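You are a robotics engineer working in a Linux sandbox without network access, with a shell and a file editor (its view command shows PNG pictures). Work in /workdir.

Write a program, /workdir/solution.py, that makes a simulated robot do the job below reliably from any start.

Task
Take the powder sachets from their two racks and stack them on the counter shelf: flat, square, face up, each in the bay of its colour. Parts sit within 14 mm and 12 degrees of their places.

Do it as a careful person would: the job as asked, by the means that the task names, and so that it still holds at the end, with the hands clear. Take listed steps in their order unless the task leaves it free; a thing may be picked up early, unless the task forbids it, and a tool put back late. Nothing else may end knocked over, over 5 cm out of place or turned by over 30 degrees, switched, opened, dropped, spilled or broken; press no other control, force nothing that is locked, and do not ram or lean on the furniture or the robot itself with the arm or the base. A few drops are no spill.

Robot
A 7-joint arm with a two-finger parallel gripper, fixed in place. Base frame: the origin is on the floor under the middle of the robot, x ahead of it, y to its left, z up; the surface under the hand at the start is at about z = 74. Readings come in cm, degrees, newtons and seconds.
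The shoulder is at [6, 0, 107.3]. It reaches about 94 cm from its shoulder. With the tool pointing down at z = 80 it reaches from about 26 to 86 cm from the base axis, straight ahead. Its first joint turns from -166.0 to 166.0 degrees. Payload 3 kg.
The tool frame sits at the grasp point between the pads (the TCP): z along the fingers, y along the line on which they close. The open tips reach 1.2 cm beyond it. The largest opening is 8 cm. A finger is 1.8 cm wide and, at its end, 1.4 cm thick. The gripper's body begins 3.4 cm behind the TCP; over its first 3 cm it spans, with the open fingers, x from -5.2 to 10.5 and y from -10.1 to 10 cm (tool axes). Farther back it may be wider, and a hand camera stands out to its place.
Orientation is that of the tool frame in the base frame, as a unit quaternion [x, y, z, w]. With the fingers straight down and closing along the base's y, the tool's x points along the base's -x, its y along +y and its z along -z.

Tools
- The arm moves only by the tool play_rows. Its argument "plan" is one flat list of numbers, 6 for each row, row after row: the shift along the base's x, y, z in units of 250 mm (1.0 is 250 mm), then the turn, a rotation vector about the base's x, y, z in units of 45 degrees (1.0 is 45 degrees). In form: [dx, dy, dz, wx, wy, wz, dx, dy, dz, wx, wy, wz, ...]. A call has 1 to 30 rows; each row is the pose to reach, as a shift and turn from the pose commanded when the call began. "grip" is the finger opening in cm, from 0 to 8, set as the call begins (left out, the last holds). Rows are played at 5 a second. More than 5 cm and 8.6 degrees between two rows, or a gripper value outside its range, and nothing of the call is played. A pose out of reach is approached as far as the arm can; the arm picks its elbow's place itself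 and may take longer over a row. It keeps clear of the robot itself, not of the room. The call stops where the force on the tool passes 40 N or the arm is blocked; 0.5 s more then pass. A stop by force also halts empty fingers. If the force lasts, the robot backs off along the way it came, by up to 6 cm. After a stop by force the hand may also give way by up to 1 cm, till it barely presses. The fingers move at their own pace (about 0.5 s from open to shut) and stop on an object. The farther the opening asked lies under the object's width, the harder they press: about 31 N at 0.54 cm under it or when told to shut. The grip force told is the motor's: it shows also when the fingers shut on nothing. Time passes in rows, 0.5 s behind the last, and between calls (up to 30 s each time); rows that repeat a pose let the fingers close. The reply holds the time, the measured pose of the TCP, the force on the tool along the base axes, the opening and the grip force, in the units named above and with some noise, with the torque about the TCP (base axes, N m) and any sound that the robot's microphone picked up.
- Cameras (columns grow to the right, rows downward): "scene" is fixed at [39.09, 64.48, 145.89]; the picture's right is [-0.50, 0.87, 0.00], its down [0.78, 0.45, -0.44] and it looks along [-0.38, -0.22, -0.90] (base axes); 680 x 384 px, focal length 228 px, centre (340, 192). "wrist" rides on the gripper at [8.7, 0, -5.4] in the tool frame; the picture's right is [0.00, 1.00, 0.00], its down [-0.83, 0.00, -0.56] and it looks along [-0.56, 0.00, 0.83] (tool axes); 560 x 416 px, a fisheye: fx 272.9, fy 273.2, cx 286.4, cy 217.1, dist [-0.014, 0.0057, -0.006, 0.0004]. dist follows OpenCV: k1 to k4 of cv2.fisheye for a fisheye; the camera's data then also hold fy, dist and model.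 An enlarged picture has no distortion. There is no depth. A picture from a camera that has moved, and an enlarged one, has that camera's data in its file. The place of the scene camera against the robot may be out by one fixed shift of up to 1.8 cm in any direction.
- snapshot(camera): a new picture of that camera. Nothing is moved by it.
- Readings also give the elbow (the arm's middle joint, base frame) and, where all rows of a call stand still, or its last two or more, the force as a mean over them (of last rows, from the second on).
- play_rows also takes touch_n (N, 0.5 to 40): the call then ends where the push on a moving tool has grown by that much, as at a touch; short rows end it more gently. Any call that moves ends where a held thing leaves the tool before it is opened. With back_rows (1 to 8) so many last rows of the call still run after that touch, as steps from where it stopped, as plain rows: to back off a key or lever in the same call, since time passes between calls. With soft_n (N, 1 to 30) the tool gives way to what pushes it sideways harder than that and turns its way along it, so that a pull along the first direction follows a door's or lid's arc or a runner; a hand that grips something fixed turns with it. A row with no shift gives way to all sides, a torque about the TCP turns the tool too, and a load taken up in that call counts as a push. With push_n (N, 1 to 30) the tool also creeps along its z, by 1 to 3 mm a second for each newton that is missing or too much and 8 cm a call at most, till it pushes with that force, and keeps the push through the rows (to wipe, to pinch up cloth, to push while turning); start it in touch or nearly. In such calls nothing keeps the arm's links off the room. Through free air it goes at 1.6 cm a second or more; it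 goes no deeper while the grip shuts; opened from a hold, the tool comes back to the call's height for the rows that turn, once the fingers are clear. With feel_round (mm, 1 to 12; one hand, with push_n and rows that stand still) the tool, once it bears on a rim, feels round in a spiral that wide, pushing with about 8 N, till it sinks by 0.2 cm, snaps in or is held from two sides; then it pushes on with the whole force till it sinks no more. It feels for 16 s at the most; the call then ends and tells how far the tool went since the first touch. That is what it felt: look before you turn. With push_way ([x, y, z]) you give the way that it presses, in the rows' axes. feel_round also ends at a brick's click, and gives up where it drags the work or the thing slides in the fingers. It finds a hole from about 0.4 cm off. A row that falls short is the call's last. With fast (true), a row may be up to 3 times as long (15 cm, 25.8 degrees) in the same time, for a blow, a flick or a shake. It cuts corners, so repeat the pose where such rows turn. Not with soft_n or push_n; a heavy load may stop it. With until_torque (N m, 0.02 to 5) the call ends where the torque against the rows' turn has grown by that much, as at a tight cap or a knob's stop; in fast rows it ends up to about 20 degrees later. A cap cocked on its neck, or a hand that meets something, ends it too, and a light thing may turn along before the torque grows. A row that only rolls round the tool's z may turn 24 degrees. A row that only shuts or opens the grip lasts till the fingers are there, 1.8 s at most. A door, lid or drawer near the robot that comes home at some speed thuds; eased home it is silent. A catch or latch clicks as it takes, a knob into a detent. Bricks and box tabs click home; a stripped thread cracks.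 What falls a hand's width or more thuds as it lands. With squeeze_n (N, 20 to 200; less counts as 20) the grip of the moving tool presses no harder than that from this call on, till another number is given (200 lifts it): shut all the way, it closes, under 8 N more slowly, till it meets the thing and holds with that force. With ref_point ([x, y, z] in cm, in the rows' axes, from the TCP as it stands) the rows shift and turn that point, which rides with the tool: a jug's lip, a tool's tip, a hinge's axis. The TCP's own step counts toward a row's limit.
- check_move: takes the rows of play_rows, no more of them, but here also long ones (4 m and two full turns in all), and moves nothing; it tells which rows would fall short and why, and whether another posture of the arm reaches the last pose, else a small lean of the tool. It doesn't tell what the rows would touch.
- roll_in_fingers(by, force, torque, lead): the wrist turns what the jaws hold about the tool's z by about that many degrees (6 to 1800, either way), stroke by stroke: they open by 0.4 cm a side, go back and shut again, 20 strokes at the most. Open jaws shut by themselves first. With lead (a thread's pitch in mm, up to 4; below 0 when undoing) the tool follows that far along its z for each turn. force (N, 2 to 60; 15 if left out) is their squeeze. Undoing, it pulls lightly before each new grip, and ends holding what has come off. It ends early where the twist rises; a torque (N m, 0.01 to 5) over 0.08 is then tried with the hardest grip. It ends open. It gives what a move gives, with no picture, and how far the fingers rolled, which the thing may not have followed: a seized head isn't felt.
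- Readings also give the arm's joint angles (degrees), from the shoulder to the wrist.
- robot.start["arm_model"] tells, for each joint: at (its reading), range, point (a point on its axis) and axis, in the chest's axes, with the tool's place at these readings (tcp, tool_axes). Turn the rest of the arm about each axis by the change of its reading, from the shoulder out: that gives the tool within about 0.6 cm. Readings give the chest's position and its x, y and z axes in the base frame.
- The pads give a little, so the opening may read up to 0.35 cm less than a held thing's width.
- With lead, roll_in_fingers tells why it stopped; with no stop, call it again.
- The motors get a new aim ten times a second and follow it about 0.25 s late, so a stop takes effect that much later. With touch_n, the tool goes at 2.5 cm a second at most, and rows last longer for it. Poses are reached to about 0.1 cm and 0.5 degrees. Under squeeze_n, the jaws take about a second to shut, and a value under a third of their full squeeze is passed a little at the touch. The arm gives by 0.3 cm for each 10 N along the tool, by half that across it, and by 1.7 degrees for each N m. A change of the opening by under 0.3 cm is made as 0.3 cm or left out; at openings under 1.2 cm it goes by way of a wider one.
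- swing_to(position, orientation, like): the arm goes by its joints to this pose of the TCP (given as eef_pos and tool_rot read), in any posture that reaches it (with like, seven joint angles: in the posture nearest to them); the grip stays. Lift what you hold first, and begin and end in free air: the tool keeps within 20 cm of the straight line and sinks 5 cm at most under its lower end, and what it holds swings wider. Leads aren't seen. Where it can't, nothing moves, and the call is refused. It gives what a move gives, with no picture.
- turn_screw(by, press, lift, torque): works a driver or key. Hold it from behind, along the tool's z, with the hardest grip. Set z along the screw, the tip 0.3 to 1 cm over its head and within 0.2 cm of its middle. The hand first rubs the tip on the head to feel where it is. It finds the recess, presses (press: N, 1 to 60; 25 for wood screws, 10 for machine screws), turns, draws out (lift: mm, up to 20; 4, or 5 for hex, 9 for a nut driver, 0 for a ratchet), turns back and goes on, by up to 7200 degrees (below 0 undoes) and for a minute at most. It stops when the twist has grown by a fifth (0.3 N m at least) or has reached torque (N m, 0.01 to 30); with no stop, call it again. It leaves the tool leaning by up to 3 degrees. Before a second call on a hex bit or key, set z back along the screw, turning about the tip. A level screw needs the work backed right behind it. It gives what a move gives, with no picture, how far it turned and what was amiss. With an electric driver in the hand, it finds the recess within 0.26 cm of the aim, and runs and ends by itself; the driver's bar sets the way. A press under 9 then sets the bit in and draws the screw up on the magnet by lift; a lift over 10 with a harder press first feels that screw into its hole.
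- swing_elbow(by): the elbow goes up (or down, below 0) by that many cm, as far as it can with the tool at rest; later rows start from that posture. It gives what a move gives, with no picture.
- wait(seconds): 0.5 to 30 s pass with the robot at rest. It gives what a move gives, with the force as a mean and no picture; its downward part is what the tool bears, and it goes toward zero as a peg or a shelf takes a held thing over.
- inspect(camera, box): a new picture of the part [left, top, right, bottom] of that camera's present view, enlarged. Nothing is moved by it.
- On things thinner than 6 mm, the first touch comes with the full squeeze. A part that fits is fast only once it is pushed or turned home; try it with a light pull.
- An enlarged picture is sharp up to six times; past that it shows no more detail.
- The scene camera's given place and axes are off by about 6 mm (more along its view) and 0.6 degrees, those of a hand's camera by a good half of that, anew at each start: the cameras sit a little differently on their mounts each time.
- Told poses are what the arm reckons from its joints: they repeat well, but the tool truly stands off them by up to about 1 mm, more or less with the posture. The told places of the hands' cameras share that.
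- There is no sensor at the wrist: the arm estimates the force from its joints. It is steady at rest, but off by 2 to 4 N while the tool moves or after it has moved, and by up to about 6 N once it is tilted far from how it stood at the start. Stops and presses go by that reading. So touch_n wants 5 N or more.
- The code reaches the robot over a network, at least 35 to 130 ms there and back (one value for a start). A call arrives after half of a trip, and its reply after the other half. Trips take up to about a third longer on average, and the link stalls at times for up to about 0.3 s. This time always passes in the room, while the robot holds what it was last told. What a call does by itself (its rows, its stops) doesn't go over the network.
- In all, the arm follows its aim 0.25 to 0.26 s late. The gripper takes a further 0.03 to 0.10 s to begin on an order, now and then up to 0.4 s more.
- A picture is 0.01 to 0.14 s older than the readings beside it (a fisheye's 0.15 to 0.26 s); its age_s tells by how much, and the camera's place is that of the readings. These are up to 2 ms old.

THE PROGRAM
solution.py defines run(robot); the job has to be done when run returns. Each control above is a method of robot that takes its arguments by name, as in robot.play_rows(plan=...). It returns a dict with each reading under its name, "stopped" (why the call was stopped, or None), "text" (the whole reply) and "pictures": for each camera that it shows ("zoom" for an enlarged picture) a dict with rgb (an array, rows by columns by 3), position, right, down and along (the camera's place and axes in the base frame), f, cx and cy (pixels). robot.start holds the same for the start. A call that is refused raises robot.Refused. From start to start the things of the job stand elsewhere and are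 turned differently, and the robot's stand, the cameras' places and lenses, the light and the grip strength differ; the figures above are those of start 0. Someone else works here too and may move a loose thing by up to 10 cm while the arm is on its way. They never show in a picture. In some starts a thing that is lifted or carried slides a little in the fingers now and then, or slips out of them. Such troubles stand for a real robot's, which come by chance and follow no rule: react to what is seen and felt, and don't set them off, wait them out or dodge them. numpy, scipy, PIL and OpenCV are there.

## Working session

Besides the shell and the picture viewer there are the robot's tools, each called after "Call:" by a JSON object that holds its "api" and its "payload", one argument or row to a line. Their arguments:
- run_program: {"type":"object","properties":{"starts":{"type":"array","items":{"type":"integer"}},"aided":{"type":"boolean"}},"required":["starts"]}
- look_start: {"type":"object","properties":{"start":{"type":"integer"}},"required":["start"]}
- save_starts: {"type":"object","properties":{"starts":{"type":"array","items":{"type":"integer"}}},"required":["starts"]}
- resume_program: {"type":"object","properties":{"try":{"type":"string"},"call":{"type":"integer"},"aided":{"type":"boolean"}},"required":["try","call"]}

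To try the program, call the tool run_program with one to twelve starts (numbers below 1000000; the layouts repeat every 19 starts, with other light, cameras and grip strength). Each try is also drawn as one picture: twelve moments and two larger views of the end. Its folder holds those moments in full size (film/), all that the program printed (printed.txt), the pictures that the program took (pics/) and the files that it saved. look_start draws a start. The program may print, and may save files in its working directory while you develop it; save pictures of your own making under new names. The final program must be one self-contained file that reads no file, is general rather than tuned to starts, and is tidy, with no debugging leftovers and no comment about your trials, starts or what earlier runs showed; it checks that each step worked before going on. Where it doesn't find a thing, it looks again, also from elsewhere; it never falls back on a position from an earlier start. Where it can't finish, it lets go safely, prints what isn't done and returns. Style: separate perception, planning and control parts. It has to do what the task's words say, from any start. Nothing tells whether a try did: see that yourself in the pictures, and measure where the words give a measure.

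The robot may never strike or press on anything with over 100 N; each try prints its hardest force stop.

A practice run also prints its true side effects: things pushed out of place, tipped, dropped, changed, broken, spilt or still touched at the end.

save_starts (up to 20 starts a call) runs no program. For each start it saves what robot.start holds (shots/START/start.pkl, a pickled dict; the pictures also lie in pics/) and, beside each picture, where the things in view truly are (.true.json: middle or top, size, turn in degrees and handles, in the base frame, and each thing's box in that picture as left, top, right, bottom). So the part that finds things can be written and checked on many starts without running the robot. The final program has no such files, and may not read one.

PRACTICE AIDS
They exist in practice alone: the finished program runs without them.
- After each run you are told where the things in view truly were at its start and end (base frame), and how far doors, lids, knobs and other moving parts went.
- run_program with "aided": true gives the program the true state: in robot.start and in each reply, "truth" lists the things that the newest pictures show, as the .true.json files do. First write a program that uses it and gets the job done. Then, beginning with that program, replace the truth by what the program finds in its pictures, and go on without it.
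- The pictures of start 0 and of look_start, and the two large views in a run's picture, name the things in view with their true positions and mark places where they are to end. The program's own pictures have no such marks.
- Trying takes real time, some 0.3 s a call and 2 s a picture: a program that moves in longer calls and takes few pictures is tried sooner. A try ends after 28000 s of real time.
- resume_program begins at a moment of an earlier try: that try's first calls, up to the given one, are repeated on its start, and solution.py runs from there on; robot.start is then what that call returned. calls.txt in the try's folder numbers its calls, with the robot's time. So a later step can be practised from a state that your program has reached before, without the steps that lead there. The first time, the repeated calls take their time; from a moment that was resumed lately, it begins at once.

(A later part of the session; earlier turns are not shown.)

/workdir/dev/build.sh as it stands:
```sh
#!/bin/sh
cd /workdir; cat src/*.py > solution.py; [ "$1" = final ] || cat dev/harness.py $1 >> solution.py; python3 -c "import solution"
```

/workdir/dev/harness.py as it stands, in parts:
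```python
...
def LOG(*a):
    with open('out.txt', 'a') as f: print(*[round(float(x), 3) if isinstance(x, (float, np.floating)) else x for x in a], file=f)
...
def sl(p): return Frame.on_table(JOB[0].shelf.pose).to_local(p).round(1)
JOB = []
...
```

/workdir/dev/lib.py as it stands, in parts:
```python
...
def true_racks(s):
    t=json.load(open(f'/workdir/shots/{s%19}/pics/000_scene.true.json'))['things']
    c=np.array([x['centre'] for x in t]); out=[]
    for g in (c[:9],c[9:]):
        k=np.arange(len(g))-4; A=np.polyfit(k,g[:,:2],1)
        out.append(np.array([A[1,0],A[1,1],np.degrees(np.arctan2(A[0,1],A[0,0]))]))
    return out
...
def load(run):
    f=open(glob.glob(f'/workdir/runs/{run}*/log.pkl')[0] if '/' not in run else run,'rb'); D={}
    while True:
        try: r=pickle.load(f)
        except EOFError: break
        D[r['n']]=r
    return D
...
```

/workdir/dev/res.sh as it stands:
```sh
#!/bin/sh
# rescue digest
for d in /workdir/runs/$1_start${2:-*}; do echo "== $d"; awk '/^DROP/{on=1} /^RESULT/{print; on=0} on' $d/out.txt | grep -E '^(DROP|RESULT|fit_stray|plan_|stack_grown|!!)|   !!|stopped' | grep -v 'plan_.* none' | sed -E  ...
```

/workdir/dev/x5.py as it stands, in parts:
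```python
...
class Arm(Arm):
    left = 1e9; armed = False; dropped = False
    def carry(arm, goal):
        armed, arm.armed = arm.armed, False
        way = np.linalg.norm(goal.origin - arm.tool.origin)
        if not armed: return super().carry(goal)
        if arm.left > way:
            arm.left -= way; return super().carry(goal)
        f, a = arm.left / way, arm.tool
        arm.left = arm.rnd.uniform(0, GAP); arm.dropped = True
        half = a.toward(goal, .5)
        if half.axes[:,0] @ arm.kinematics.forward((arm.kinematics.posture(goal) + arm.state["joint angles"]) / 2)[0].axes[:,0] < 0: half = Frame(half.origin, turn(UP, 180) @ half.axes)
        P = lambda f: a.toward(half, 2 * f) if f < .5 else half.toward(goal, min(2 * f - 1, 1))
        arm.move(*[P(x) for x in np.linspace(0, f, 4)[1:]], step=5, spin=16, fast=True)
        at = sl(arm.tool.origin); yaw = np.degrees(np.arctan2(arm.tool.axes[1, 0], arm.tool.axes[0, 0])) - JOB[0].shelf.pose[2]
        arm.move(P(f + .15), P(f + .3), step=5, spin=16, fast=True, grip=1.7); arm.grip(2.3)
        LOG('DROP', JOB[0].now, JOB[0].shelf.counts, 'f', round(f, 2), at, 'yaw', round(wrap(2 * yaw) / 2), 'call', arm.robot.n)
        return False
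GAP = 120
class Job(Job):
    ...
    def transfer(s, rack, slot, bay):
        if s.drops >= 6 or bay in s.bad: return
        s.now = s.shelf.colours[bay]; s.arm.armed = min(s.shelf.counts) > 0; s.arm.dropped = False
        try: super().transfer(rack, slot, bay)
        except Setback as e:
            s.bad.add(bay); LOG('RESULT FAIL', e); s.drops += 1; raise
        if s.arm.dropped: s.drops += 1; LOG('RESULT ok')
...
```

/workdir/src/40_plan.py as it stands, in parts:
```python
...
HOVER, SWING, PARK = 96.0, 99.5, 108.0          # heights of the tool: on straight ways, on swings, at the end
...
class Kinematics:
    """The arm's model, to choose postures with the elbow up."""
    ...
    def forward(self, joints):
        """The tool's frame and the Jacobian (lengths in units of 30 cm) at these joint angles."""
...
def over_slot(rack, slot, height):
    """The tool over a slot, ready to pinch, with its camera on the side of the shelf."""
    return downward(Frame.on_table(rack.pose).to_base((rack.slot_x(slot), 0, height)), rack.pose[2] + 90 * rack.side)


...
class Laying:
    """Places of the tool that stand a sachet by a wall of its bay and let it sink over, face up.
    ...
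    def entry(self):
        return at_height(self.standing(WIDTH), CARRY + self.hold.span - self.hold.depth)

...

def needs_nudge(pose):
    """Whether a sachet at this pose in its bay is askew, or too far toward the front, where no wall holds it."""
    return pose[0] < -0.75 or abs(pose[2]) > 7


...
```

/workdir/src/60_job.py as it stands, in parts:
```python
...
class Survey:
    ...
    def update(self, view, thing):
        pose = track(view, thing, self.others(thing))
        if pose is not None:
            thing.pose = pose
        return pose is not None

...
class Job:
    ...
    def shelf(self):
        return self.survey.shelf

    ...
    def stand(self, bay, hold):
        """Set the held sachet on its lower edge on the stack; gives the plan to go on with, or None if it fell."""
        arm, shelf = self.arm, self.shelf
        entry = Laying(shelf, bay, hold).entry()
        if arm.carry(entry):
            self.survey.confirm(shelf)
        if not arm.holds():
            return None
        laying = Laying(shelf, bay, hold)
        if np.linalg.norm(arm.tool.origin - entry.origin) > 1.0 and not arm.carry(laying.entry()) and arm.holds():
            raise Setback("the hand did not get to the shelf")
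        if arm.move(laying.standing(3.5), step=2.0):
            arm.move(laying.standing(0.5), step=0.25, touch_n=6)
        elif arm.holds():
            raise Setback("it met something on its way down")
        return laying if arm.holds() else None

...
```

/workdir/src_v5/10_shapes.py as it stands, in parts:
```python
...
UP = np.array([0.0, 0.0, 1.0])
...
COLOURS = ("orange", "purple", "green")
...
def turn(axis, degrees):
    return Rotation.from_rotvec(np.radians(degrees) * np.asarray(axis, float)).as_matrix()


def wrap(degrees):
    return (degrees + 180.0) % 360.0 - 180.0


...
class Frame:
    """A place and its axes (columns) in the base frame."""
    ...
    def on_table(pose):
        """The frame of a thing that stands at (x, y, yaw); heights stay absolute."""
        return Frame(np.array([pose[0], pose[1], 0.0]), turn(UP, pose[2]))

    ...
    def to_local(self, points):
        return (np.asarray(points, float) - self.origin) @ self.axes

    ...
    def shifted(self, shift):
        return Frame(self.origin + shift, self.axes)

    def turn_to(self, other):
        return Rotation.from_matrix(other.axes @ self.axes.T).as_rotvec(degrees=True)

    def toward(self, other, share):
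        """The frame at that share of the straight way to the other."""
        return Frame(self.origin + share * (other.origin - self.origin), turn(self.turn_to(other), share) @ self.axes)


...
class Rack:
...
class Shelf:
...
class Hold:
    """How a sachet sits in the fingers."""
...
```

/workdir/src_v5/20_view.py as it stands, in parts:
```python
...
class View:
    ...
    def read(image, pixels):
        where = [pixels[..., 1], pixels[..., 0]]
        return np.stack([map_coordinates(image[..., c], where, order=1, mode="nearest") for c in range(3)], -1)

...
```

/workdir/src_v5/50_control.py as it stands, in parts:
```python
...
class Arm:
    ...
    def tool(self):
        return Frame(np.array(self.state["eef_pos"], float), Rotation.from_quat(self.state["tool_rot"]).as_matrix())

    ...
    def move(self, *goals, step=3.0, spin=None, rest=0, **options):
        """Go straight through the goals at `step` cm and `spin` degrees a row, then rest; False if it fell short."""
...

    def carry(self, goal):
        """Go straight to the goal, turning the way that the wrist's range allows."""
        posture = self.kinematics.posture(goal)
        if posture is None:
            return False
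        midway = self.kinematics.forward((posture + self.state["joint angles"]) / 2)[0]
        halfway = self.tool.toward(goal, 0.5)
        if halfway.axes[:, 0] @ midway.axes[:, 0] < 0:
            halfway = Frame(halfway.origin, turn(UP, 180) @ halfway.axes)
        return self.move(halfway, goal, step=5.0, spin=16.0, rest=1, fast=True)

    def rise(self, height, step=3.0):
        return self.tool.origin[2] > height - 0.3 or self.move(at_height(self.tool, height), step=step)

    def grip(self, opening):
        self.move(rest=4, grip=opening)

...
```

Call:
{"api": "run_program", "payload": {
  "starts": [0,1,2,5,6,7,8,10],
  "aided": true
}}

```text
start 0: the program ran to its end; ended at 959 s after 514 calls; force stops 0; side effects: none; picture: runs/045_start0/film.png
truly, at the start (base frame, cm): washing powder sachet middle [22.4, 51.4, 79.3], turned 135.0 degrees; washing powder sachet middle [24.9, 53.8, 79.3], turned 135.0 degrees; washing powder sachet middle [27.4, 56.3, 79.3], turned 135.0 degrees; washing powder sachet middle [30.0, 58.7, 79.3], turned 135.0 degrees; washing powder sachet middle [32.5, 61.1, 79.3], turned 135.0 degrees; washing powder sachet middle [35.0, 63.6, 79.3], turned 135.0 degrees; washing powder sachet middle [37.5, 66.0, 79.3], turned 135.0 degrees; washing powder sachet middle [40.0, 68.4, 79.3], turned 135.0 degrees; washing powder sachet middle [42.5, 70.9, 79.3], turned 135.0 degrees; washing powder sachet middle [62.6, 5.5, 79.3], turned 0.0 degrees; washing powder sachet middle [65.3, 7.8, 79.3], turned 0.0 degrees; washing powder sachet middle [67.9, 10.1, 79.3], turned 0.0 degrees; washing powder sachet middle [70.6, 12.4, 79.3], turned 0.0 degrees; washing powder sachet middle [73.2, 14.7, 79.3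], turned 0.0 degrees; washing powder sachet middle [75.9, 16.9, 79.3], turned 0.0 degrees; washing powder sachet middle [78.5, 19.2, 79.3], turned 0.0 degrees
truly, at the end (base frame, cm): washing powder sachet middle [40.3, 40.6, 78.4], turned -45.0 degrees; washing powder sachet middle [48.2, 33.9, 78.4], turned -45.0 degrees; washing powder sachet middle [27.4, 56.3, 79.3], turned -138.0 degrees; washing powder sachet middle [47.1, 30.5, 77.1], turned -44.0 degrees; washing powder sachet middle [40.1, 40.6, 77.0], turned -45.0 degrees; washing powder sachet middle [35.0, 63.6, 79.3], turned -138.0 degrees; washing powder sachet middle [40.0, 40.7, 75.5], turned -45.0 degrees; washing powder sachet middle [40.1, 68.5, 79.3], turned -138.0 degrees; washing powder sachet middle [62.9, 5.9, 79.3], turned 40.0 degrees; washing powder sachet middle [65.6, 8.2, 79.3], turned 40.0 degrees; washing powder sachet middle [49.2, 32.5, 82.8], turned -45.0 degrees; washing powder sachet middle [71.0, 12.8, 79.3], turned 40.0 degrees; washing powder sachet middle [57.4, 23.9, 77.0], turned -45.0 degrees; washing powder sachet middle [48.7, 33.2, 81.3], turned -45.0 degrees; washing powder sachet middle [55.8, 24.5, 75.5], turned -45.0 degrees; washing powder sachet middle [49.1, 32.9, 79.9], turned -46.0 degrees
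Not done: the orange sachet from slot 9 of the right rack: it fell and lies where the fingers can't get at it
Not done: the green sachet from slot 5 of the right rack: it fell and lies where the fingers can't get at it

start 1: the program ran to its end; ended at 906 s after 475 calls; force stops 0; side effects: none; picture: runs/045_start1/film.png
truly, at the start (base frame, cm): washing powder sachet middle [0.5, 47.7, 79.3], turned -45.0 degrees; washing powder sachet middle [2.9, 50.3, 79.3], turned -45.0 degrees; washing powder sachet middle [5.3, 52.8, 79.3], turned -45.0 degrees; washing powder sachet middle [7.7, 55.3, 79.3], turned -45.0 degrees; washing powder sachet middle [10.1, 57.8, 79.3], turned -45.0 degrees; washing powder sachet middle [12.6, 60.4, 79.3], turned -45.0 degrees; washing powder sachet middle [15.0, 62.9, 79.3], turned -45.0 degrees; washing powder sachet middle [17.4, 65.4, 79.3], turned -45.0 degrees; washing powder sachet middle [19.8, 67.9, 79.3], turned -45.0 degrees; washing powder sachet middle [53.3, 12.8, 79.3], turned 0.0 degrees; washing powder sachet middle [55.6, 15.4, 79.3], turned 0.0 degrees; washing powder sachet middle [57.9, 18.0, 79.3], turned 0.0 degrees; washing powder sachet middle [60.3, 20.6, 79.3], turned 0.0 degrees; washing powder sachet middle [62.6, 23.2, 79.3], turned 0.0 degrees; washing powder sachet middle [64.9, 25.8, 79.3], turned 0.0 degrees; washing powder sachet middle [67.3, 28.4, 79.3], turned 0.0 degrees
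truly, at the end (base frame, cm): washing powder sachet middle [19.6, 28.8, 74.7], turned -165.0 degrees; washing powder sachet middle [22.3, 29.5, 76.7], turned 131.0 degrees; washing powder sachet middle [5.2, 52.7, 79.3], turned 95.0 degrees; washing powder sachet middle [34.2, 39.3, 77.0], turned -49.0 degrees; washing powder sachet middle [25.3, 47.1, 77.0], turned -43.0 degrees; washing powder sachet middle [13.2, 59.6, 79.3], turned 96.0 degrees; washing powder sachet middle [42.5, 30.0, 79.9], turned -44.0 degrees; washing powder sachet middle [34.0, 38.8, 75.5], turned -45.0 degrees; washing powder sachet middle [42.3, 29.9, 78.4], turned -45.0 degrees; washing powder sachet middle [55.6, 15.4, 79.3], turned 59.0 degrees; washing powder sachet middle [57.9, 18.0, 79.3], turned 59.0 degrees; washing powder sachet middle [60.2, 20.6, 79.3], turned 59.0 degrees; washing powder sachet middle [42.6, 30.3, 77.0], turned -45.0 degrees; washing powder sachet middle [64.9, 25.8, 79.3], turned 59.0 degrees; washing powder sachet middle [69.6, 31.0, 79.3], turned 59.0 degrees; washing powder sachet middle [71.9, 33.6, 79.3], turned 59.0 degrees
Not done: the orange sachet from slot 1 of the left rack: it fell and lies where the fingers can't get at it
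Not done: the purple sachet from slot 2 of the left rack: it did not come up
Not done: the green sachet from slot 6 of the left rack: it fell and was not found again

start 2: the program ran to its end; ended at 823 s after 433 calls; force stops 0; side effects: none; picture: runs/045_start2/film.png
truly, at the start (base frame, cm): washing powder sachet middle [14.2, 49.4, 79.3], turned -45.0 degrees; washing powder sachet middle [17.1, 51.4, 79.3], turned -45.0 degrees; washing powder sachet middle [20.0, 53.4, 79.3], turned -45.0 degrees; washing powder sachet middle [22.8, 55.4, 79.3], turned -45.0 degrees; washing powder sachet middle [25.7, 57.4, 79.3], turned -45.0 degrees; washing powder sachet middle [28.6, 59.4, 79.3], turned -45.0 degrees; washing powder sachet middle [31.4, 61.4, 79.3], turned -45.0 degrees; washing powder sachet middle [34.3, 63.4, 79.3], turned -45.0 degrees; washing powder sachet middle [37.2, 65.4, 79.3], turned -45.0 degrees; washing powder sachet middle [64.4, 0.6, 79.3], turned 0.0 degrees; washing powder sachet middle [66.7, 3.3, 79.3], turned 0.0 degrees; washing powder sachet middle [68.9, 5.9, 79.3], turned 0.0 degrees; washing powder sachet middle [71.2, 8.6, 79.3], turned 0.0 degrees; washing powder sachet middle [73.5, 11.3, 79.3], turned 0.0 degrees; washing powder sachet middle [75.7, 13.9, 79.3], turned 0.0 degrees; washing powder sachet middle [78.0, 16.6, 79.3], turned 0.0 degrees
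truly, at the end (base frame, cm): washing powder sachet middle [20.7, 35.0, 74.7], turned -65.0 degrees; washing powder sachet middle [49.5, 33.0, 78.4], turned -41.0 degrees; washing powder sachet middle [19.9, 53.4, 79.3], turned -110.0 degrees; washing powder sachet middle [48.5, 33.8, 77.0], turned -40.0 degrees; washing powder sachet middle [40.5, 40.7, 77.0], turned -41.0 degrees; washing powder sachet middle [28.6, 59.4, 79.3], turned -110.0 degrees; washing powder sachet middle [40.2, 40.7, 75.5], turned -41.0 degrees; washing powder sachet middle [34.3, 63.4, 79.3], turned -110.0 degrees; washing powder sachet middle [49.2, 33.0, 75.5], turned -41.0 degrees; washing powder sachet middle [51.5, 12.9, 74.7], turned -130.0 degrees; washing powder sachet middle [66.7, 3.3, 79.3], turned 50.0 degrees; washing powder sachet middle [68.9, 5.9, 79.3], turned 50.0 degrees; washing powder sachet middle [71.2, 8.6, 79.3], turned 50.0 degrees; washing powder sachet middle [58.8, 25.2, 77.0], turned -41.0 degrees; washing powder sachet middle [75.7, 13.9, 79.3], turned 50.0 degrees; washing powder sachet middle [58.2, 25.5, 75.5], turned -41.0 degrees
Not done: the orange sachet from slot 1 of the left rack: it fell and lies where the fingers can't get at it
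Not done: the purple sachet from slot 8 of the right rack: it fell and lies where the fingers can't get at it
Not done: the green sachet from slot 1 of the right rack: it did not come up

start 5: the program ran to its end; ended at 650 s after 372 calls; force stops 0; side effects: none; picture: runs/045_start5/film.png
truly, at the start (base frame, cm): washing powder sachet middle [20.2, 61.3, 79.3], turned 0.0 degrees; washing powder sachet middle [22.5, 63.9, 79.3], turned 0.0 degrees; washing powder sachet middle [24.9, 66.5, 79.3], turned 0.0 degrees; washing powder sachet middle [27.3, 69.0, 79.3], turned 0.0 degrees; washing powder sachet middle [29.7, 71.6, 79.3], turned 0.0 degrees; washing powder sachet middle [32.1, 74.1, 79.3], turned 0.0 degrees; washing powder sachet middle [34.5, 76.7, 79.3], turned 0.0 degrees; washing powder sachet middle [36.9, 79.3, 79.3], turned 0.0 degrees; washing powder sachet middle [39.3, 81.8, 79.3], turned 0.0 degrees; washing powder sachet middle [58.9, 13.1, 79.3], turned 0.0 degrees; washing powder sachet middle [61.2, 15.7, 79.3], turned 0.0 degrees; washing powder sachet middle [63.6, 18.3, 79.3], turned 0.0 degrees; washing powder sachet middle [65.9, 20.9, 79.3], turned 0.0 degrees; washing powder sachet middle [68.2, 23.5, 79.3], turned 0.0 degrees; washing powder sachet middle [70.6, 26.1, 79.3], turned 0.0 degrees; washing powder sachet middle [72.9, 28.7, 79.3], turned 0.0 degrees
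truly, at the end (base frame, cm): washing powder sachet middle [40.5, 55.0, 78.4], turned -45.0 degrees; washing powder sachet middle [23.9, 44.2, 74.8], turned 148.0 degrees; washing powder sachet middle [18.2, 59.2, 79.3], turned 93.0 degrees; washing powder sachet middle [48.4, 45.8, 77.0], turned -45.0 degrees; washing powder sachet middle [39.8, 54.4, 77.0], turned -45.0 degrees; washing powder sachet middle [28.3, 42.8, 76.6], turned 145.0 degrees; washing powder sachet middle [56.7, 37.2, 79.9], turned -45.0 degrees; washing powder sachet middle [48.2, 46.1, 75.5], turned -45.0 degrees; washing powder sachet middle [56.6, 37.2, 78.4], turned -45.0 degrees; washing powder sachet middle [61.4, 15.9, 79.3], turned -42.0 degrees; washing powder sachet middle [63.8, 18.5, 79.3], turned -42.0 degrees; washing powder sachet middle [66.1, 21.1, 79.3], turned -42.0 degrees; washing powder sachet middle [56.9, 37.6, 77.0], turned -45.0 degrees; washing powder sachet middle [70.8, 26.3, 79.3], turned -42.0 degrees; washing powder sachet middle [56.9, 38.0, 75.5], turned -45.0 degrees; washing powder sachet middle [75.5, 31.5, 79.3], turned -42.0 degrees
Not done: the orange sachet from slot 9 of the right rack: it fell and was not found again
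Not done: the purple sachet from slot 2 of the left rack: it fell and lies where the fingers can't get at it
Not done: the green sachet from slot 6 of the left rack: it fell and lies where the fingers can't get at it

start 6: the program ran to its end; ended at 1027 s after 546 calls; force stops 0; side effects: st green was dropped, not set down; st orange was dropped, not set down; st purple was dropped, not set down; st purple was dropped, not set down; st green was dropped, not set down; picture: runs/045_start6/film.png
truly, at the start (base frame, cm): washing powder sachet middle [14.2, 42.7, 79.3], turned 0.0 degrees; washing powder sachet middle [16.6, 45.2, 79.3], turned 0.0 degrees; washing powder sachet middle [19.0, 47.7, 79.3], turned 0.0 degrees; washing powder sachet middle [21.4, 50.2, 79.3], turned 0.0 degrees; washing powder sachet middle [23.8, 52.8, 79.3], turned 0.0 degrees; washing powder sachet middle [26.3, 55.3, 79.3], turned 0.0 degrees; washing powder sachet middle [28.7, 57.8, 79.3], turned 0.0 degrees; washing powder sachet middle [31.1, 60.4, 79.3], turned 0.0 degrees; washing powder sachet middle [33.5, 62.9, 79.3], turned 0.0 degrees; washing powder sachet middle [57.2, -6.1, 79.3], turned 0.0 degrees; washing powder sachet middle [59.9, -3.9, 79.3], turned 0.0 degrees; washing powder sachet middle [62.5, -1.6, 79.3], turned 0.0 degrees; washing powder sachet middle [65.2, 0.6, 79.3], turned 0.0 degrees; washing powder sachet middle [67.9, 2.9, 79.3], turned 0.0 degrees; washing powder sachet middle [70.6, 5.2, 79.3], turned 0.0 degrees; washing powder sachet middle [73.2, 7.4, 79.3], turned 0.0 degrees
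truly, at the end (base frame, cm): washing powder sachet middle [13.9, 43.0, 79.3], turned 42.0 degrees; washing powder sachet middle [45.5, 27.5, 78.4], turned -44.0 degrees; washing powder sachet middle [21.6, 25.6, 74.7], turned 133.0 degrees; washing powder sachet middle [44.8, 27.1, 77.0], turned -44.0 degrees; washing powder sachet middle [36.5, 35.5, 77.0], turned -44.0 degrees; washing powder sachet middle [54.5, 19.7, 81.3], turned -44.0 degrees; washing powder sachet middle [36.7, 36.0, 75.5], turned -44.0 degrees; washing powder sachet middle [53.2, 20.6, 79.9], turned -44.0 degrees; washing powder sachet middle [45.1, 27.6, 75.5], turned -45.0 degrees; washing powder sachet middle [53.7, 19.2, 78.4], turned -43.0 degrees; washing powder sachet middle [59.9, -3.9, 79.3], turned 97.0 degrees; washing powder sachet middle [45.2, 28.0, 82.8], turned -48.0 degrees; washing powder sachet middle [65.2, 0.7, 79.3], turned 97.0 degrees; washing powder sachet middle [53.7, 19.1, 77.0], turned -44.0 degrees; washing powder sachet middle [44.0, 26.7, 81.3], turned -48.0 degrees; washing powder sachet middle [52.5, 19.9, 75.5], turned -44.0 degrees
Not done: the orange sachet from slot 1 of the left rack: it fell and was not found again
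Not done: the green sachet from slot 3 of the left rack: it fell and lies where the fingers can't get at it

start 7: the program ran to its end; ended at 765 s after 415 calls; force stops 0; side effects: none; picture: runs/045_start7/film.png
truly, at the start (base frame, cm): washing powder sachet middle [15.8, 55.8, 79.3], turned 0.0 degrees; washing powder sachet middle [18.7, 57.8, 79.3], turned 0.0 degrees; washing powder sachet middle [21.5, 59.8, 79.3], turned 0.0 degrees; washing powder sachet middle [24.4, 61.8, 79.3], turned 0.0 degrees; washing powder sachet middle [27.3, 63.8, 79.3], turned 0.0 degrees; washing powder sachet middle [30.2, 65.7, 79.3], turned 0.0 degrees; washing powder sachet middle [33.0, 67.7, 79.3], turned 0.0 degrees; washing powder sachet middle [35.9, 69.7, 79.3], turned 0.0 degrees; washing powder sachet middle [38.8, 71.7, 79.3], turned 0.0 degrees; washing powder sachet middle [68.1, 14.2, 79.3], turned 0.0 degrees; washing powder sachet middle [70.7, 16.5, 79.3], turned 0.0 degrees; washing powder sachet middle [73.3, 18.9, 79.3], turned 0.0 degrees; washing powder sachet middle [75.9, 21.2, 79.3], turned 0.0 degrees; washing powder sachet middle [78.5, 23.6, 79.3], turned 0.0 degrees; washing powder sachet middle [81.1, 25.9, 79.3], turned 0.0 degrees; washing powder sachet middle [83.7, 28.3, 79.3], turned 0.0 degrees
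truly, at the end (base frame, cm): washing powder sachet middle [15.6, 55.6, 79.3], turned 37.0 degrees; washing powder sachet middle [48.2, 39.6, 78.4], turned -46.0 degrees; washing powder sachet middle [21.4, 59.7, 79.3], turned 37.0 degrees; washing powder sachet middle [47.9, 41.2, 77.0], turned -46.0 degrees; washing powder sachet middle [22.7, 40.1, 74.7], turned -46.0 degrees; washing powder sachet middle [30.0, 65.7, 79.3], turned 37.0 degrees; washing powder sachet middle [40.0, 48.1, 75.5], turned -46.0 degrees; washing powder sachet middle [55.0, 57.1, 76.1], turned 133.0 degrees; washing powder sachet middle [47.8, 39.1, 75.5], turned -46.0 degrees; washing powder sachet middle [56.9, 30.9, 78.4], turned -46.0 degrees; washing powder sachet middle [62.6, 9.0, 79.3], turned 56.0 degrees; washing powder sachet middle [47.8, 40.5, 82.8], turned -45.0 degrees; washing powder sachet middle [67.7, 13.7, 79.3], turned 56.0 degrees; washing powder sachet middle [56.7, 30.9, 77.0], turned -46.0 degrees; washing powder sachet middle [48.7, 39.9, 81.3], turned -46.0 degrees; washing powder sachet middle [56.6, 31.8, 75.5], turned -45.0 degrees
Not done: the orange sachet from slot 5 of the left rack: it fell and lies where the fingers can't get at it
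Not done: the green sachet from slot 8 of the left rack: it fell and lies where the fingers can't get at it

start 8: the program ran to its end; ended at 656 s after 377 calls; force stops 0; side effects: none; picture: runs/045_start8/film.png
truly, at the start (base frame, cm): washing powder sachet middle [4.6, 53.6, 79.3], turned 0.0 degrees; washing powder sachet middle [7.3, 55.9, 79.3], turned 0.0 degrees; washing powder sachet middle [9.9, 58.2, 79.3], turned 0.0 degrees; washing powder sachet middle [12.6, 60.4, 79.3], turned 0.0 degrees; washing powder sachet middle [15.3, 62.7, 79.3], turned 0.0 degrees; washing powder sachet middle [17.9, 65.0, 79.3], turned 0.0 degrees; washing powder sachet middle [20.6, 67.3, 79.3], turned 0.0 degrees; washing powder sachet middle [23.2, 69.5, 79.3], turned 0.0 degrees; washing powder sachet middle [25.9, 71.8, 79.3], turned 0.0 degrees; washing powder sachet middle [54.1, 2.5, 79.3], turned 0.0 degrees; washing powder sachet middle [56.4, 5.2, 79.3], turned 0.0 degrees; washing powder sachet middle [58.6, 7.9, 79.3], turned 0.0 degrees; washing powder sachet middle [60.8, 10.6, 79.3], turned 0.0 degrees; washing powder sachet middle [63.0, 13.4, 79.3], turned 0.0 degrees; washing powder sachet middle [65.3, 16.1, 79.3], turned 0.0 degrees; washing powder sachet middle [67.5, 18.8, 79.3], turned 0.0 degrees
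truly, at the end (base frame, cm): washing powder sachet middle [32.8, 47.7, 78.4], turned -46.0 degrees; washing powder sachet middle [21.0, 34.9, 74.7], turned 133.0 degrees; washing powder sachet middle [9.9, 58.2, 79.3], turned -141.0 degrees; washing powder sachet middle [41.2, 38.6, 77.0], turned -45.0 degrees; washing powder sachet middle [32.9, 47.4, 77.0], turned -45.0 degrees; washing powder sachet middle [17.9, 65.0, 79.3], turned -141.0 degrees; washing powder sachet middle [32.8, 47.4, 75.5], turned -45.0 degrees; washing powder sachet middle [23.2, 69.5, 79.3], turned -141.0 degrees; washing powder sachet middle [41.1, 39.1, 75.5], turned -45.0 degrees; washing powder sachet middle [40.7, 13.4, 74.7], turned -21.0 degrees; washing powder sachet middle [33.6, 47.8, 82.8], turned -45.0 degrees; washing powder sachet middle [58.6, 7.9, 79.3], turned -11.0 degrees; washing powder sachet middle [32.9, 47.5, 81.3], turned -45.0 degrees; washing powder sachet middle [50.0, 30.3, 77.0], turned -45.0 degrees; washing powder sachet middle [65.3, 16.1, 79.3], turned -26.0 degrees; washing powder sachet middle [49.7, 30.9, 75.5], turned -45.0 degrees
Not done: the purple sachet from slot 2 of the left rack: it fell and lies where the fingers can't get at it
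Not done: the green sachet from slot 1 of the right rack: it fell and lies where the fingers can't get at it

start 10: the program ran to its end; ended at 721 s after 411 calls; force stops 0; side effects: none; picture: runs/045_start10/film.png
truly, at the start (base frame, cm): washing powder sachet middle [13.8, 60.9, 79.3], turned 0.0 degrees; washing powder sachet middle [15.9, 63.7, 79.3], turned 0.0 degrees; washing powder sachet middle [18.0, 66.5, 79.3], turned 0.0 degrees; washing powder sachet middle [20.0, 69.3, 79.3], turned 0.0 degrees; washing powder sachet middle [22.1, 72.1, 79.3], turned 0.0 degrees; washing powder sachet middle [24.2, 75.0, 79.3], turned 0.0 degrees; washing powder sachet middle [26.3, 77.8, 79.3], turned 0.0 degrees; washing powder sachet middle [28.3, 80.6, 79.3], turned 0.0 degrees; washing powder sachet middle [30.4, 83.4, 79.3], turned 0.0 degrees; washing powder sachet middle [57.4, 14.1, 79.3], turned 0.0 degrees; washing powder sachet middle [59.4, 17.0, 79.3], turned 0.0 degrees; washing powder sachet middle [61.4, 19.9, 79.3], turned 0.0 degrees; washing powder sachet middle [63.4, 22.7, 79.3], turned 0.0 degrees; washing powder sachet middle [65.4, 25.6, 79.3], turned 0.0 degrees; washing powder sachet middle [67.4, 28.5, 79.3], turned 0.0 degrees; washing powder sachet middle [69.3, 31.4, 79.3], turned 0.0 degrees
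truly, at the end (base frame, cm): washing powder sachet middle [33.1, 54.5, 78.4], turned -45.0 degrees; washing powder sachet middle [16.4, 64.2, 79.3], turned 54.0 degrees; washing powder sachet middle [49.7, 37.3, 82.7], turned -45.0 degrees; washing powder sachet middle [33.9, 39.7, 77.3], turned 135.0 degrees; washing powder sachet middle [50.2, 37.7, 81.3], turned -45.0 degrees; washing powder sachet middle [41.2, 45.9, 75.5], turned -45.0 degrees; washing powder sachet middle [59.5, 17.1, 79.3], turned 51.0 degrees; washing powder sachet middle [61.5, 20.0, 79.3], turned 51.0 degrees; washing powder sachet middle [29.4, 32.6, 74.7], turned -122.0 degrees; washing powder sachet middle [67.4, 28.7, 79.3], turned 51.0 degrees; washing powder sachet middle [49.3, 38.1, 75.5], turned -45.0 degrees; washing powder sachet middle [71.4, 34.4, 79.3], turned 51.0 degrees; washing powder sachet middle [33.4, 54.8, 79.9], turned -45.0 degrees; counter shelf middle [40.9, 46.4, 79.5], turned -45.0 degrees; slotted sachet rack middle [65.5, 25.8, 76.7], turned -35.0 degrees
Not done: the orange sachet from slot 4 of the right rack: it fell and lies where the fingers can't get at it
Not done: the purple sachet from slot 4 of the left rack: it fell and lies where the fingers can't get at it
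```

```bash
cd /workdir && dev/res.sh 045
```

```text
== /workdir/runs/045_start0
DROP orange [3, 1, 1] f 0.4 [ 9. -12.5 96. ] yaw -52 call 181
 fit 0.1 [12.1 -4.9 78.4] 89.9 33.7 up
!! SETBACK it fell and lies where the fingers can't get at it
RESULT FAIL it fell and lies where the fingers can't get at it
DROP purple [3, 2, 1] f 0.5 [-0.5 11.6 96. ] yaw 36 call 233
 fit 0.1 [-1.4 -0.1 78.5] 3.9 4.6 down
plan_scoop ((-1.0), span=15.5, depth=1.7, offset=0.0) -1.0 20.0 [-7.1 -0.5 80.1] [-3. -0. 80.]
stack_grown False
 fit 0.0 [ 22.8 -14.5 94.9] -1.3 81.2 up
 fit 0.0 [ 4.7 0.7 85.6] -19.2 63.4 up
 fit 0.0 [ 5.8 0.5 83.2] -20.3 69.4 up
 fit 0.0 [ 7.2 2.4 85.8] 62.2 79.3 up
 fit 0.0 [ 5.9 0.5 83.1] -24.2 69.6 up
plan_pinch ((-1.0), span=15.5, depth=2.0, offset=(0.0)) 4.0 1.3 z [ 0.3 -0.1 -0.9] [ 3.9 1.4 88.5] [ 3.9 1.4 88.5]
stack_grown True
RESULT ok
DROP purple [3, 3, 1] f 0.0 [ 12.2 -30.5 96.1] yaw -90 call 362
 fit 0.1 [ 11.9 -29.5 84.7] -84.2 89.3 down
plan_pinch ((1.0), span=9.6, depth=2.0, offset=(0.0)) 4.0 1.0 z [-0.0 -0.0 -1. ] [ 12. -29.4 87.6] [ 12. -29.4 87.6]
stack_grown True
RESULT ok
DROP green [3, 6, 1] f 0.2 [ 4.2 -26.8 96. ] yaw -74 call 447
 fit 0.0 [ 5.9 -26.6 80.3] 85.7 85.9 up
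plan_pinch ((-1.0), span=9.6, depth=1.0, offset=(0.0)) 2.6 3.0 z [ 0.0 -0.0 -1. ] [ 5.7 -26.5 84.2] [ 5.7 -26.5 84.2]
stack_grown False
 fit 0.1 [ 0.1 -12.5 77.0] 0.6 3.3 down
!! SETBACK it fell and lies where the fingers can't get at it
RESULT FAIL it fell and lies where the fingers can't get at it
== /workdir/runs/045_start1
DROP orange [2, 1, 1] f 0.0 [-16.9 28.7 96. ] yaw -85 call 130
 fit 0.1 [-17.0 2.7 74.6 ] 62.8 1.4 down
 fit 0.2 [-17.1 2.6 74.6] 62.1 7.0 down
!! SETBACK it fell and lies where the fingers can't get at it
RESULT FAIL it fell and lies where the fingers can't get at it
DROP purple [2, 2, 1] f 0.7 [-2.9 4.8 96. ] yaw 20 call 191
 fit 0.2 [-14.1 0.5 76.9] -4.3 8.8 down
 fit 0.2 [-14.3 0.5 76.7] -4.3 9.8 down
plan_pinch ((-1.0), span=9.6, depth=0.2, offset=(1.5)) 8.0 8.3 z [ 0.1 0.5 -0.8] [-13.2 -2. 78.5] [-14.1 -0. 84.5]
!! SETBACK it did not come up
 fit 0.2 [-14.3 0.6 76.7] -3.9 9.1 down
plan_pinch ((-1.0), span=9.6, depth=0.2, offset=(1.5)) 8.0 8.3 z [ 0.1 0.5 -0.8 ] [-13.3 -1.9 78.5] [-14.1 -0.1 84.5]
!! SETBACK it did not come up
 fit 0.2 [-14.4 0.7 76.8] -4.8 9.8 down
plan_pinch ((-1.0), span=9.6, depth=0.2, offset=(1.5)) 8.0 8.3 z [ 0.1 0.5 -0.8 ] [-13.4 -1.8 78.6] [-14.3 0.1 84.6]
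!! SETBACK it did not come up
 fit 0.2 [-14.5 0.8 76.7] -3.8 9.9 down
plan_pinch ((-1.0), span=9.6, depth=0.2, offset=(1.5)) 8.0 8.3 z [ 0.1 0.5 -0.8] [-13.4 -1.6 78.6] [-14.4 0.2 84.6]
!! SETBACK it did not come up
 fit 0.2 [-14.6 0.9 76.7] -4.2 9.9 down
plan_pinch ((-1.0), span=9.6, depth=0.2, offset=(1.5)) 8.0 8.3 z [ 0.1 0.5 -0.8] [-13.6 -1.5 78.6] [-14.5 0.4 84.6]
!! SETBACK it did not come up
 fit 0.2 [-14.8 1.0 76.6] -3.5 8.9 down
plan_pinch ((-1.0), span=9.6, depth=0.2, offset=(1.5)) 8.0 8.3 z [ 0.1 0.5 -0.8] [-13.7 -1.4 78.5] [-14.5 0.5 84.5]
!! SETBACK it did not come up
!! SETBACK it did not come up
RESULT FAIL it did not come up
DROP green [2, 2, 4] f 0.0 [-0. 29.4 95.9] yaw -89 call 401
 fit 0.0 [ 4.8 -13.8 84.6] 46.3 28.0 down
 fit 0.1 [ 0.2 28.8 80.0] -87.2 86.3 up
 !! REFUSED swing_to it found no way there; nothing moved
 fit 0.0 [ -0.4 -10.6 89.2] -6.1 73.8 up
 fit 0.0 [19.3 -6.8 93.1] 29.8 84.3 down
 fit 0.0 [ -3.6 -27.1 88.8] 87.8 83.3 up
stack_grown False
!! SETBACK it fell and was not found again
RESULT FAIL it fell and was not found again
== /workdir/runs/045_start10
DROP orange [4, 1, 1] f 0.6 [-0.3 -6.9 96. ] yaw 75 call 170
 fit 0.2 [-17.7 -1.6 74.3] -76.7 1.3 up
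 fit 0.3 [-17.7 -1.5 74.5] -76.1 2.2 up
!! SETBACK it fell and lies where the fingers can't get at it
RESULT FAIL it fell and lies where the fingers can't get at it
DROP purple [4, 1, 1] f 0.7 [-1.7 5.7 96. ] yaw -20 call 215
 fit 0.2 [-9.5 0.1 77.2] -0.2 12.0 down
!! SETBACK it fell and lies where the fingers can't get at it
RESULT FAIL it fell and lies where the fingers can't get at it
DROP green [4, 1, 1] f 0.1 [ 2.4 -29.1 96. ] yaw -67 call 260
 fit 0.0 [ 2.4 -29.3 85.0] -62.9 89.1 up
plan_pinch ((-1.0), span=9.6, depth=2.0, offset=(0.0)) 4.0 1.0 z [-0.0 -0.0 -1. ] [ 2.5 -29.3 87.9] [ 2.5 -29.3 87.9]
stack_grown True
RESULT ok
DROP green [4, 1, 4] f 0.1 [ 8.1 25.7 95.9] yaw 86 call 345
 fit 0.1 [ 7.5 26.4 86.3] 84.5 76.4 up
 fit 0.2 [ 7.3 26.9 86.1 ] 84.7 73.2 up
plan_pinch ((-1.0), span=9.6, depth=2.0, offset=(0.0)) 4.0 1.6 z [ 0.2 -0.4 -0.8] [ 6.6 28.2 88.5] [ 6.6 28.2 88.5]
stack_grown True
RESULT ok
== /workdir/runs/045_start2
DROP orange [2, 1, 1] f 0.6 [-3.7 18.2 96. ] yaw -31 call 124
 fit 0.3 [-17.3 21.2 74.3] -19.7 3.1 up
 fit 0.3 [-17.0 21.0 74.4 ] -19.6 1.7 up
!! SETBACK it fell and lies where the fingers can't get at it
RESULT FAIL it fell and lies where the fingers can't get at it
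DROP purple [2, 3, 1] f 0.6 [ 4.7 -12.2 95.9] yaw 88 call 221
 fit 0.0 [ 12.5 -11.4 79.0] -89.1 43.2 up
 fit 0.1 [ 14.7 -12.0 76.9] 89.7 32.1 up
!! SETBACK it fell and lies where the fingers can't get at it
RESULT FAIL it fell and lies where the fingers can't get at it
DROP green [2, 3, 2] f 0.5 [ -5.1 -23.4 96. ] yaw 54 call 285
 fit 0.2 [-16.3 -16.3 74.5] -80.7 2.3 up
 fit 0.3 [-16.2 -16.3 74.7] -81.6 0.0 up
plan_scoop ((1.0), span=9.6, depth=1.7, offset=0.0) -1.0 20.0 [-18.8 -16.8 76.4] [-14.8 -16.4 76.2]
!! SETBACK it did not come up
 fit 0.4 [-13.8 -16.3 74.4] -89.8 4.9 up
plan_scoop ((1.0), span=9.6, depth=1.7, offset=0.0) -1.0 20.0 [-16.4 -16.3 76.4] [-14.8 -16.3 76.2]
!! SETBACK it did not come up
 fit 0.3 [-13.8 -16.1 74.4] -89.0 2.9 up
plan_scoop ((1.0), span=9.6, depth=1.7, offset=0.0) -1.0 20.0 [-16.4 -16.2 76.4] [-14.8 -16.1 76.2]
!! SETBACK it did not come up
 fit 0.3 [-13.7 -15.9 74.4] -89.7 3.1 up
plan_scoop ((1.0), span=9.6, depth=1.7, offset=0.0) -1.0 20.0 [-16.4 -16. 76.4] [-14.8 -15.9 76.2]
!! SETBACK it did not come up
 fit 0.3 [-13.7 -15.6 74.4] -89.7 1.8 up
plan_scoop ((1.0), span=9.6, depth=1.7, offset=0.0) -1.0 20.0 [-16.4 -15.7 76.4] [-14.8 -15.7 76.2]
!! SETBACK it did not come up
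 fit 0.3 [-13.8 -15.4 74.4] -89.8 3.3 up
plan_scoop ((1.0), span=9.6, depth=1.7, offset=0.0) -1.0 20.0 [-16.4 -15.5 76.4] [-14.8 -15.5 76.2]
!! SETBACK it did not come up
!! SETBACK it did not come up
RESULT FAIL it did not come up
== /workdir/runs/045_start5
DROP orange [3, 1, 1] f 0.1 [ 9.6 -22.8 96. ] yaw -72 call 165
 fit 0.0 [ 0.3 12.0 83.1] 8.9 40.8 down
 fit 0.0 [23.8 19.0 92.9 ] -35.2 73.2 up
 fit 0.0 [ 9.1 -22.9 85.2] 8.9 43.2 up
stack_grown False
!! SETBACK it fell and was not found again
RESULT FAIL it fell and was not found again
DROP purple [3, 2, 1] f 0.2 [-12.2 22.9 95.9] yaw 71 call 247
 fit 0.2 [-17.1 14.8 75.1] 14.7 8.5 down
!! SETBACK it fell and lies where the fingers can't get at it
RESULT FAIL it fell and lies where the fingers can't get at it
DROP green [3, 2, 4] f 0.4 [-0.7 9.6 96. ] yaw 48 call 338
 fit 0.1 [-16.2 11.0 76.4] 11.1 3.2 down
 fit 0.2 [-16.3 11.1 76.2] 10.4 3.5 down
!! SETBACK it fell and lies where the fingers can't get at it
RESULT FAIL it fell and lies where the fingers can't get at it
== /workdir/runs/045_start6
DROP orange [2, 1, 1] f 0.0 [-11.3 30.7 96. ] yaw -87 call 121
 fit 0.0 [23.2 13.7 93.3] -14.8 86.7 up
 fit 0.0 [20.5 15.3 93.2] -32.3 83.2 down
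 fit 0.0 [ 0.0 9.8 84.7] -37.9 54.0 down
stack_grown False
!! SETBACK it fell and was not found again
RESULT FAIL it fell and was not found again
DROP purple [2, 4, 1] f 0.4 [ 1. -19.4 96. ] yaw -50 call 241
 fit 0.2 [ -5.7 -21.8 77.1] -4.0 35.9 up
 fit 0.3 [ -5.9 -21.7 77.2] -5.2 34.5 up
plan_pinch ((-1.0), span=9.6, depth=0.2, offset=(0.0)) 8.0 5.5 z [-0.0 -0.4 -0.9 ] [ -5.9 -20.4 81. ] [ -6.1 -21.7 83. ]
stack_grown True
RESULT ok
DROP purple [2, 5, 1] f 0.7 [ -2.5 -10.7 95.9] yaw -26 call 300
 fit 0.4 [ -3.4 -11.9 77.0] -5.5 2.3 up
plan_scoop ((1.0), span=15.5, depth=1.7, offset=0.0) -1.0 20.0 [ -9.1 -11.4 79.2] [ -3. -12. 78.5]
!! SETBACK it did not come up
 fit 0.4 [ 0.7 -12.4 76.9] -0.3 1.4 up
plan_scoop ((1.0), span=15.5, depth=1.7, offset=0.0) -1.0 20.0 [ -4.9 -12.4 79.2] [ -3. -12. 78.5]
!! SETBACK it did not come up
 fit 0.3 [ 0.9 -12.4 76.7] 0.4 1.3 up
plan_scoop ((1.0), span=15.5, depth=1.7, offset=0.0) -1.0 20.0 [ -4.8 -12.5 79.2] [ -3. -12. 78.5]
stack_grown True
RESULT ok
DROP green [2, 6, 3] f 0.2 [10.1 20.9 96. ] yaw -68 call 446
 fit 0.0 [10.2 10.8 82.1] 10.7 81.1 down
plan_pinch ((1.0), span=15.5, depth=2.0, offset=(0.0)) 4.0 1.0 z [ 0.1 0.0 -0.9] [ 9.3 10.7 87.8] [ 9.3 10.7 87.8]
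stack_grown True
RESULT ok
DROP green [2, 6, 5] f 0.2 [-3.2 22.2 96. ] yaw -70 call 512
 fit 0.3 [-17.8 14.9 74.5] -2.5 3.7 up
 fit 0.4 [-18.0 14.9 74.4] -2.4 2.2 up
!! SETBACK it fell and lies where the fingers can't get at it
RESULT FAIL it fell and lies where the fingers can't get at it
== /workdir/runs/045_start7
DROP orange [1, 1, 1] f 0.4 [ 1.5 23. 95.9] yaw -60 call 124
 fit 0.3 [-17.0 18.4 74.6] -0.7 2.4 up
 fit 0.4 [-17.2 18.4 74.6 ] -0.7 2.9 up
!! SETBACK it fell and lies where the fingers can't get at it
RESULT FAIL it fell and lies where the fingers can't get at it
DROP purple [1, 1, 1] f 0.9 [-0. 1.4 95.9] yaw -9 call 169
 fit 0.0 [ 0.5 0.3 76.6] 0.1 4.5 down
plan_scoop ((-1.0), span=15.5, depth=1.7, offset=0.0) -1.0 20.0 [-5.2 0.3 79.2] [-3. -0. 78.5]
stack_grown True
RESULT ok
DROP purple [1, 3, 1] f 0.9 [ 0.8 -4.3 96.1] yaw -22 call 237
 fit 0.2 [-3.7 0.7 79.8 ] -4.2 2.8 up
plan_pinch ((1.0), span=9.6, depth=2.0, offset=(-6.2)) 8.0 7.9 z [ 0.0 0.5 -0.8] [-10.1 -0.1 79.6] [-10.2 1.8 85.7]
stack_grown True
RESULT ok
DROP green [1, 6, 1] f 0.6 [ -0.2 -19.7 96. ] yaw -29 call 323
 fit 0.1 [ -2.9 -20.4 78.7] -3.3 56.8 up
plan_pinch ((-1.0), span=9.6, depth=2.0, offset=(-3.1)) 5.0 3.5 z [-0.0 -0.3 -0.9] [ -6. -19.5 81.3] [ -6.1 -20.6 82. ]
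stack_grown True
RESULT ok
DROP green [1, 6, 3] f 0.1 [ 9.7 22.5 96. ] yaw -83 call 393
 fit 0.2 [15.3 7.5 78.1] 0.8 37.7 up
!! SETBACK it fell and lies where the fingers can't get at it
RESULT FAIL it fell and lies where the fingers can't get at it
== /workdir/runs/045_start8
DROP orange [4, 1, 1] f 0.0 [ -6.1 -30.7 96. ] yaw -64 call 159
 fit 0.0 [-0.2 11.7 83.8] -2.0 34.3 down
 fit 0.0 [ -3.9 -24.1 85.6] 39.4 62.2 up
 fit 0.1 [ -5. -29.5 83.3] -88.3 59.6 down
 fit 0.1 [ -4.6 -29.5 82.9] -84.1 61.2 down
plan_pinch ((1.0), span=9.6, depth=2.0, offset=(0.0)) 5.0 1.9 z [-0.2 -0.0 -0.9] [ -4. -29.4 85.5] [ -5.1 -29.5 86.1]
 #218 stopped in row 13: the force on the tool changed by as much as was ask
stack_grown True
RESULT ok
DROP purple [6, 2, 1] f 0.2 [-9.2 27.2 96. ] yaw 67 call 279
 fit 0.2 [-17.1 10.9 74.4] -1.8 4.3 down
 fit 0.3 [-17.1 10.9 74.5] -2.1 1.1 down
!! SETBACK it fell and lies where the fingers can't get at it
RESULT FAIL it fell and lies where the fingers can't get at it
DROP green [6, 2, 2] f 0.2 [-12.3 -29.5 96. ] yaw -14 call 343
 fit 0.2 [-18.2 -18.2 74.4] 25.0 2.3 down
 fit 0.2 [-18.3 -18.3 74.4] 23.4 0.9 down
!! SETBACK it fell and lies where the fingers can't get at it
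RESULT FAIL it fell and lies where the fingers can't get at it
```

```bash
cd /workdir && python3 - <<'E'
p='src/50_control.py'; s=open(p).read()
old=s[s.index('    def carry(self, goal):'):s.index('    def rise(self')]
new='''    def carry(self, goal, *onward):
        """Go straight to the goal, turning the way that the wrist's range allows, and on from there."""
        posture = self.kinematics.posture(goal)
        if posture is None:
            return False
        midway = self.kinematics.forward((posture + self.state["joint angles"]) / 2)[0]
        halfway = self.tool.toward(goal, 0.5)
        if halfway.axes[:, 0] @ midway.axes[:, 0] < 0:
            halfway = Frame(halfway.origin, turn(UP, 180) @ halfway.axes)
        return self.move(halfway, goal, *onward, step=5.0, spin=16.0, rest=1, fast=True)

'''
s=s.replace(old,new); open(p,'w').write(s)
p='src/40_plan.py'; s=open(p).read()
s=s.replace('''def needs_nudge(pose):''','''def plan_carry(shelf, tool, entry):
    """The way to a bay: turn first, then keep over the row of bays, clear of the counter before and behind it."""
    row = Frame.on_table(shelf.pose).axes[:, 1]
    aside = (tool.origin - entry.origin) @ row
    return [entry.shifted(np.sign(aside) * max(abs(aside) - 3.0, 0) * row), entry]


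def needs_nudge(pose):''')
open(p,'w').write(s)
p='src/60_job.py'; s=open(p).read()
s=s.replace("        if arm.carry(entry):\n","        if arm.carry(*plan_carry(shelf, arm.tool, entry)):\n")
open(p,'w').write(s)
p='dev/x5.py'; s=open(p).read()
a=s.index('    def carry(arm'); b=s.index('GAP = ')
s=s[:a]+'''    def move(arm, *goals, **o):
        if not (o.get('fast') and arm.armed): return super().move(*goals, **o)
        arm.armed = False; path = [arm.tool]
        for goal in goals:
            last = path[-1]; n = int(max(np.linalg.norm(goal.origin - last.origin) / 5, np.linalg.norm(last.turn_to(goal)) / 16)) + 1
            path += [last.toward(goal, (k + 1) / n) for k in range(n)]
        if arm.left >= len(path) - 1:
            arm.left -= len(path) - 1; return super().move(*goals, **o)
        k = int(arm.left); arm.left = arm.rnd.uniform(0, GAP); arm.dropped = True; o.update(step=5.5, spin=17)
        super().move(*path[1:k + 1], **o)
        at = sl(arm.tool.origin); yaw = np.degrees(np.arctan2(arm.tool.axes[1, 0], arm.tool.axes[0, 0])) - JOB[0].shelf.pose[2]
        super().move(*path[k + 1:], grip=1.7, **o); arm.grip(2.3)
        LOG('DROP', JOB[0].now, JOB[0].shelf.counts, f'{k}/{len(path) - 1}', at, 'yaw', round(wrap(2 * yaw) / 2), 'call', arm.robot.n)
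        return False
'''+s[b:].replace('GAP = 120','GAP = 50')
open(p,'w').write(s)
E
grep -n "drawn\|def make_good" -n src/60_job.py | head -3; python3 - <<'E'
exec(open('/workdir/dev/lib.py').read())
# feasibility of the turning place for all layouts
S=pickle.load(open('/workdir/dev/shelves.pkl','rb'))
for s in range(19):
    st=pickle.load(open(f'/workdir/shots/{s}/start.pkl','rb')); K=Kinematics(st)
    sh=Shelf(np.array(S[s]),list(COLOURS),[1,1,1]); F=Frame.on_table(sh.pose); out=[]
    for i,p in enumerate(true_racks(s)):
        r=Rack(p,1-2*i); t=over_slot(r,4,HOVER)
        for face in (1,-1):
            q=[K.posture(x) for x in plan_carry(sh,t,Laying(sh,2*(1-i),Hold(face)).entry())]
            out.append([None if x is None else round(x[6]) for x in [K.posture(t)]+q])
        out.append(F.to_local(t.origin)[:2].round().tolist())
    print(s,out)
print(K.low,K.high)
E
```

```text
184:        drawn = (before.origin - self.arm.tool.origin) @ row
185:        rack.pose, rack.drawn = rack.pose - drawn * row, rack.drawn + drawn
192:        A rack is drawn in while some of its sachets are out of reach, and pushed back once none are.
0 [[-67, -144, -182], [-67, 36, -2], [9.0, 31.0], [62, -197, -158], [62, -17, 22], [5.0, -30.0]]
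1 [[-50, -134, -166], [-50, 46, 14], [-3.0, 30.0], [64, -183, -143], [64, -3, 37], [9.0, -32.0]]
2 [[-54, -143, -182], [-54, 37, -2], [2.0, 33.0], [50, -199, -158], [50, -19, 22], [4.0, -33.0]]
3 [[-65, -133, -166], [-65, 47, 14], [1.0, 32.0], [56, -186, -143], [56, -6, 37], [-1.0, -35.0]]
4 [[-42, -132, -171], [-42, 48, 9], [-2.0, 34.0], [72, -188, -146], [72, -8, 34], [-1.0, -33.0]]
5 [[-65, -146, -175], [-65, 34, 5], [5.0, 31.0], [63, -188, -156], [63, -8, 24], [-2.0, -31.0]]
6 [[-65, -141, -182], [-65, 39, -2], [3.0, 32.0], [52, -203, -156], [52, -23, 24], [-1.0, -35.0]]
7 [[-53, -145, -178], [-53, 35, 2], [3.0, 32.0], [66, -194, -156], [66, -14, 24], [10.0, -33.0]]
8 [[-49, -137, -172], [-49, 43, 8], [-2.0, 34.0], [52, -190, -150], [52, -10, 30], [-3.0, -34.0]]
9 [[-60, -143, -170], [-60, 37, 10], [-0.0, 35.0], [79, -186, -153], [79, -6, 27], [3.0, -34.0]]
10 [[-66, -140, -168], [-66, 40, 12], [5.0, 31.0], [58, -183, -149], [58, -3, 31], [3.0, -32.0]]
11 [[-65, -149, -193], [-65, 31, -13], [9.0, 34.0], [37, -203, -168], [37, -29, 12], [2.0, -32.0]]
12 [[-31, -127, -166], [-31, 53, 14], [1.0, 33.0], [62, -185, -139], [62, -5, 41], [1.0, -33.0]]
13 [[-42, -139, -168], [-42, 41, 12], [1.0, 35.0], [72, -183, -149], [72, -3, 31], [7.0, -32.0]]
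14 [[-53, -140, -177], [-53, 40, 3], [4.0, 35.0], [69, -195, -154], [69, -15, 26], [1.0, -34.0]]
15 [[-61, -139, -171], [-61, 41, 9], [3.0, 30.0], [64, -188, -150], [64, -8, 30], [12.0, -33.0]]
16 [[-68, -141, -177], [-68, 39, 3], [2.0, 31.0], [58, -191, -154], [58, -11, 26], [1.0, -30.0]]
17 [[-42, -136, -177], [-42, 44, 3], [1.0, 35.0], [65, -192, -152], [65, -12, 28], [2.0, -31.0]]
18 [[-65, -141, -177], [-65, 39, 3], [9.0, 31.0], [58, -195, -154], [58, -15, 26], [4.0, -33.0]]
[-158.  -93. -158.   12. -158.  -27. -203.] [158.  93. 158. 168. 158. 173. 113.]
```

```bash
cd /workdir && sed -i 's/if s.drops >= 6 or/if s.drops >= 7 or/' dev/x5.py && dev/build.sh dev/x5.py
```

```text
(no output)
```

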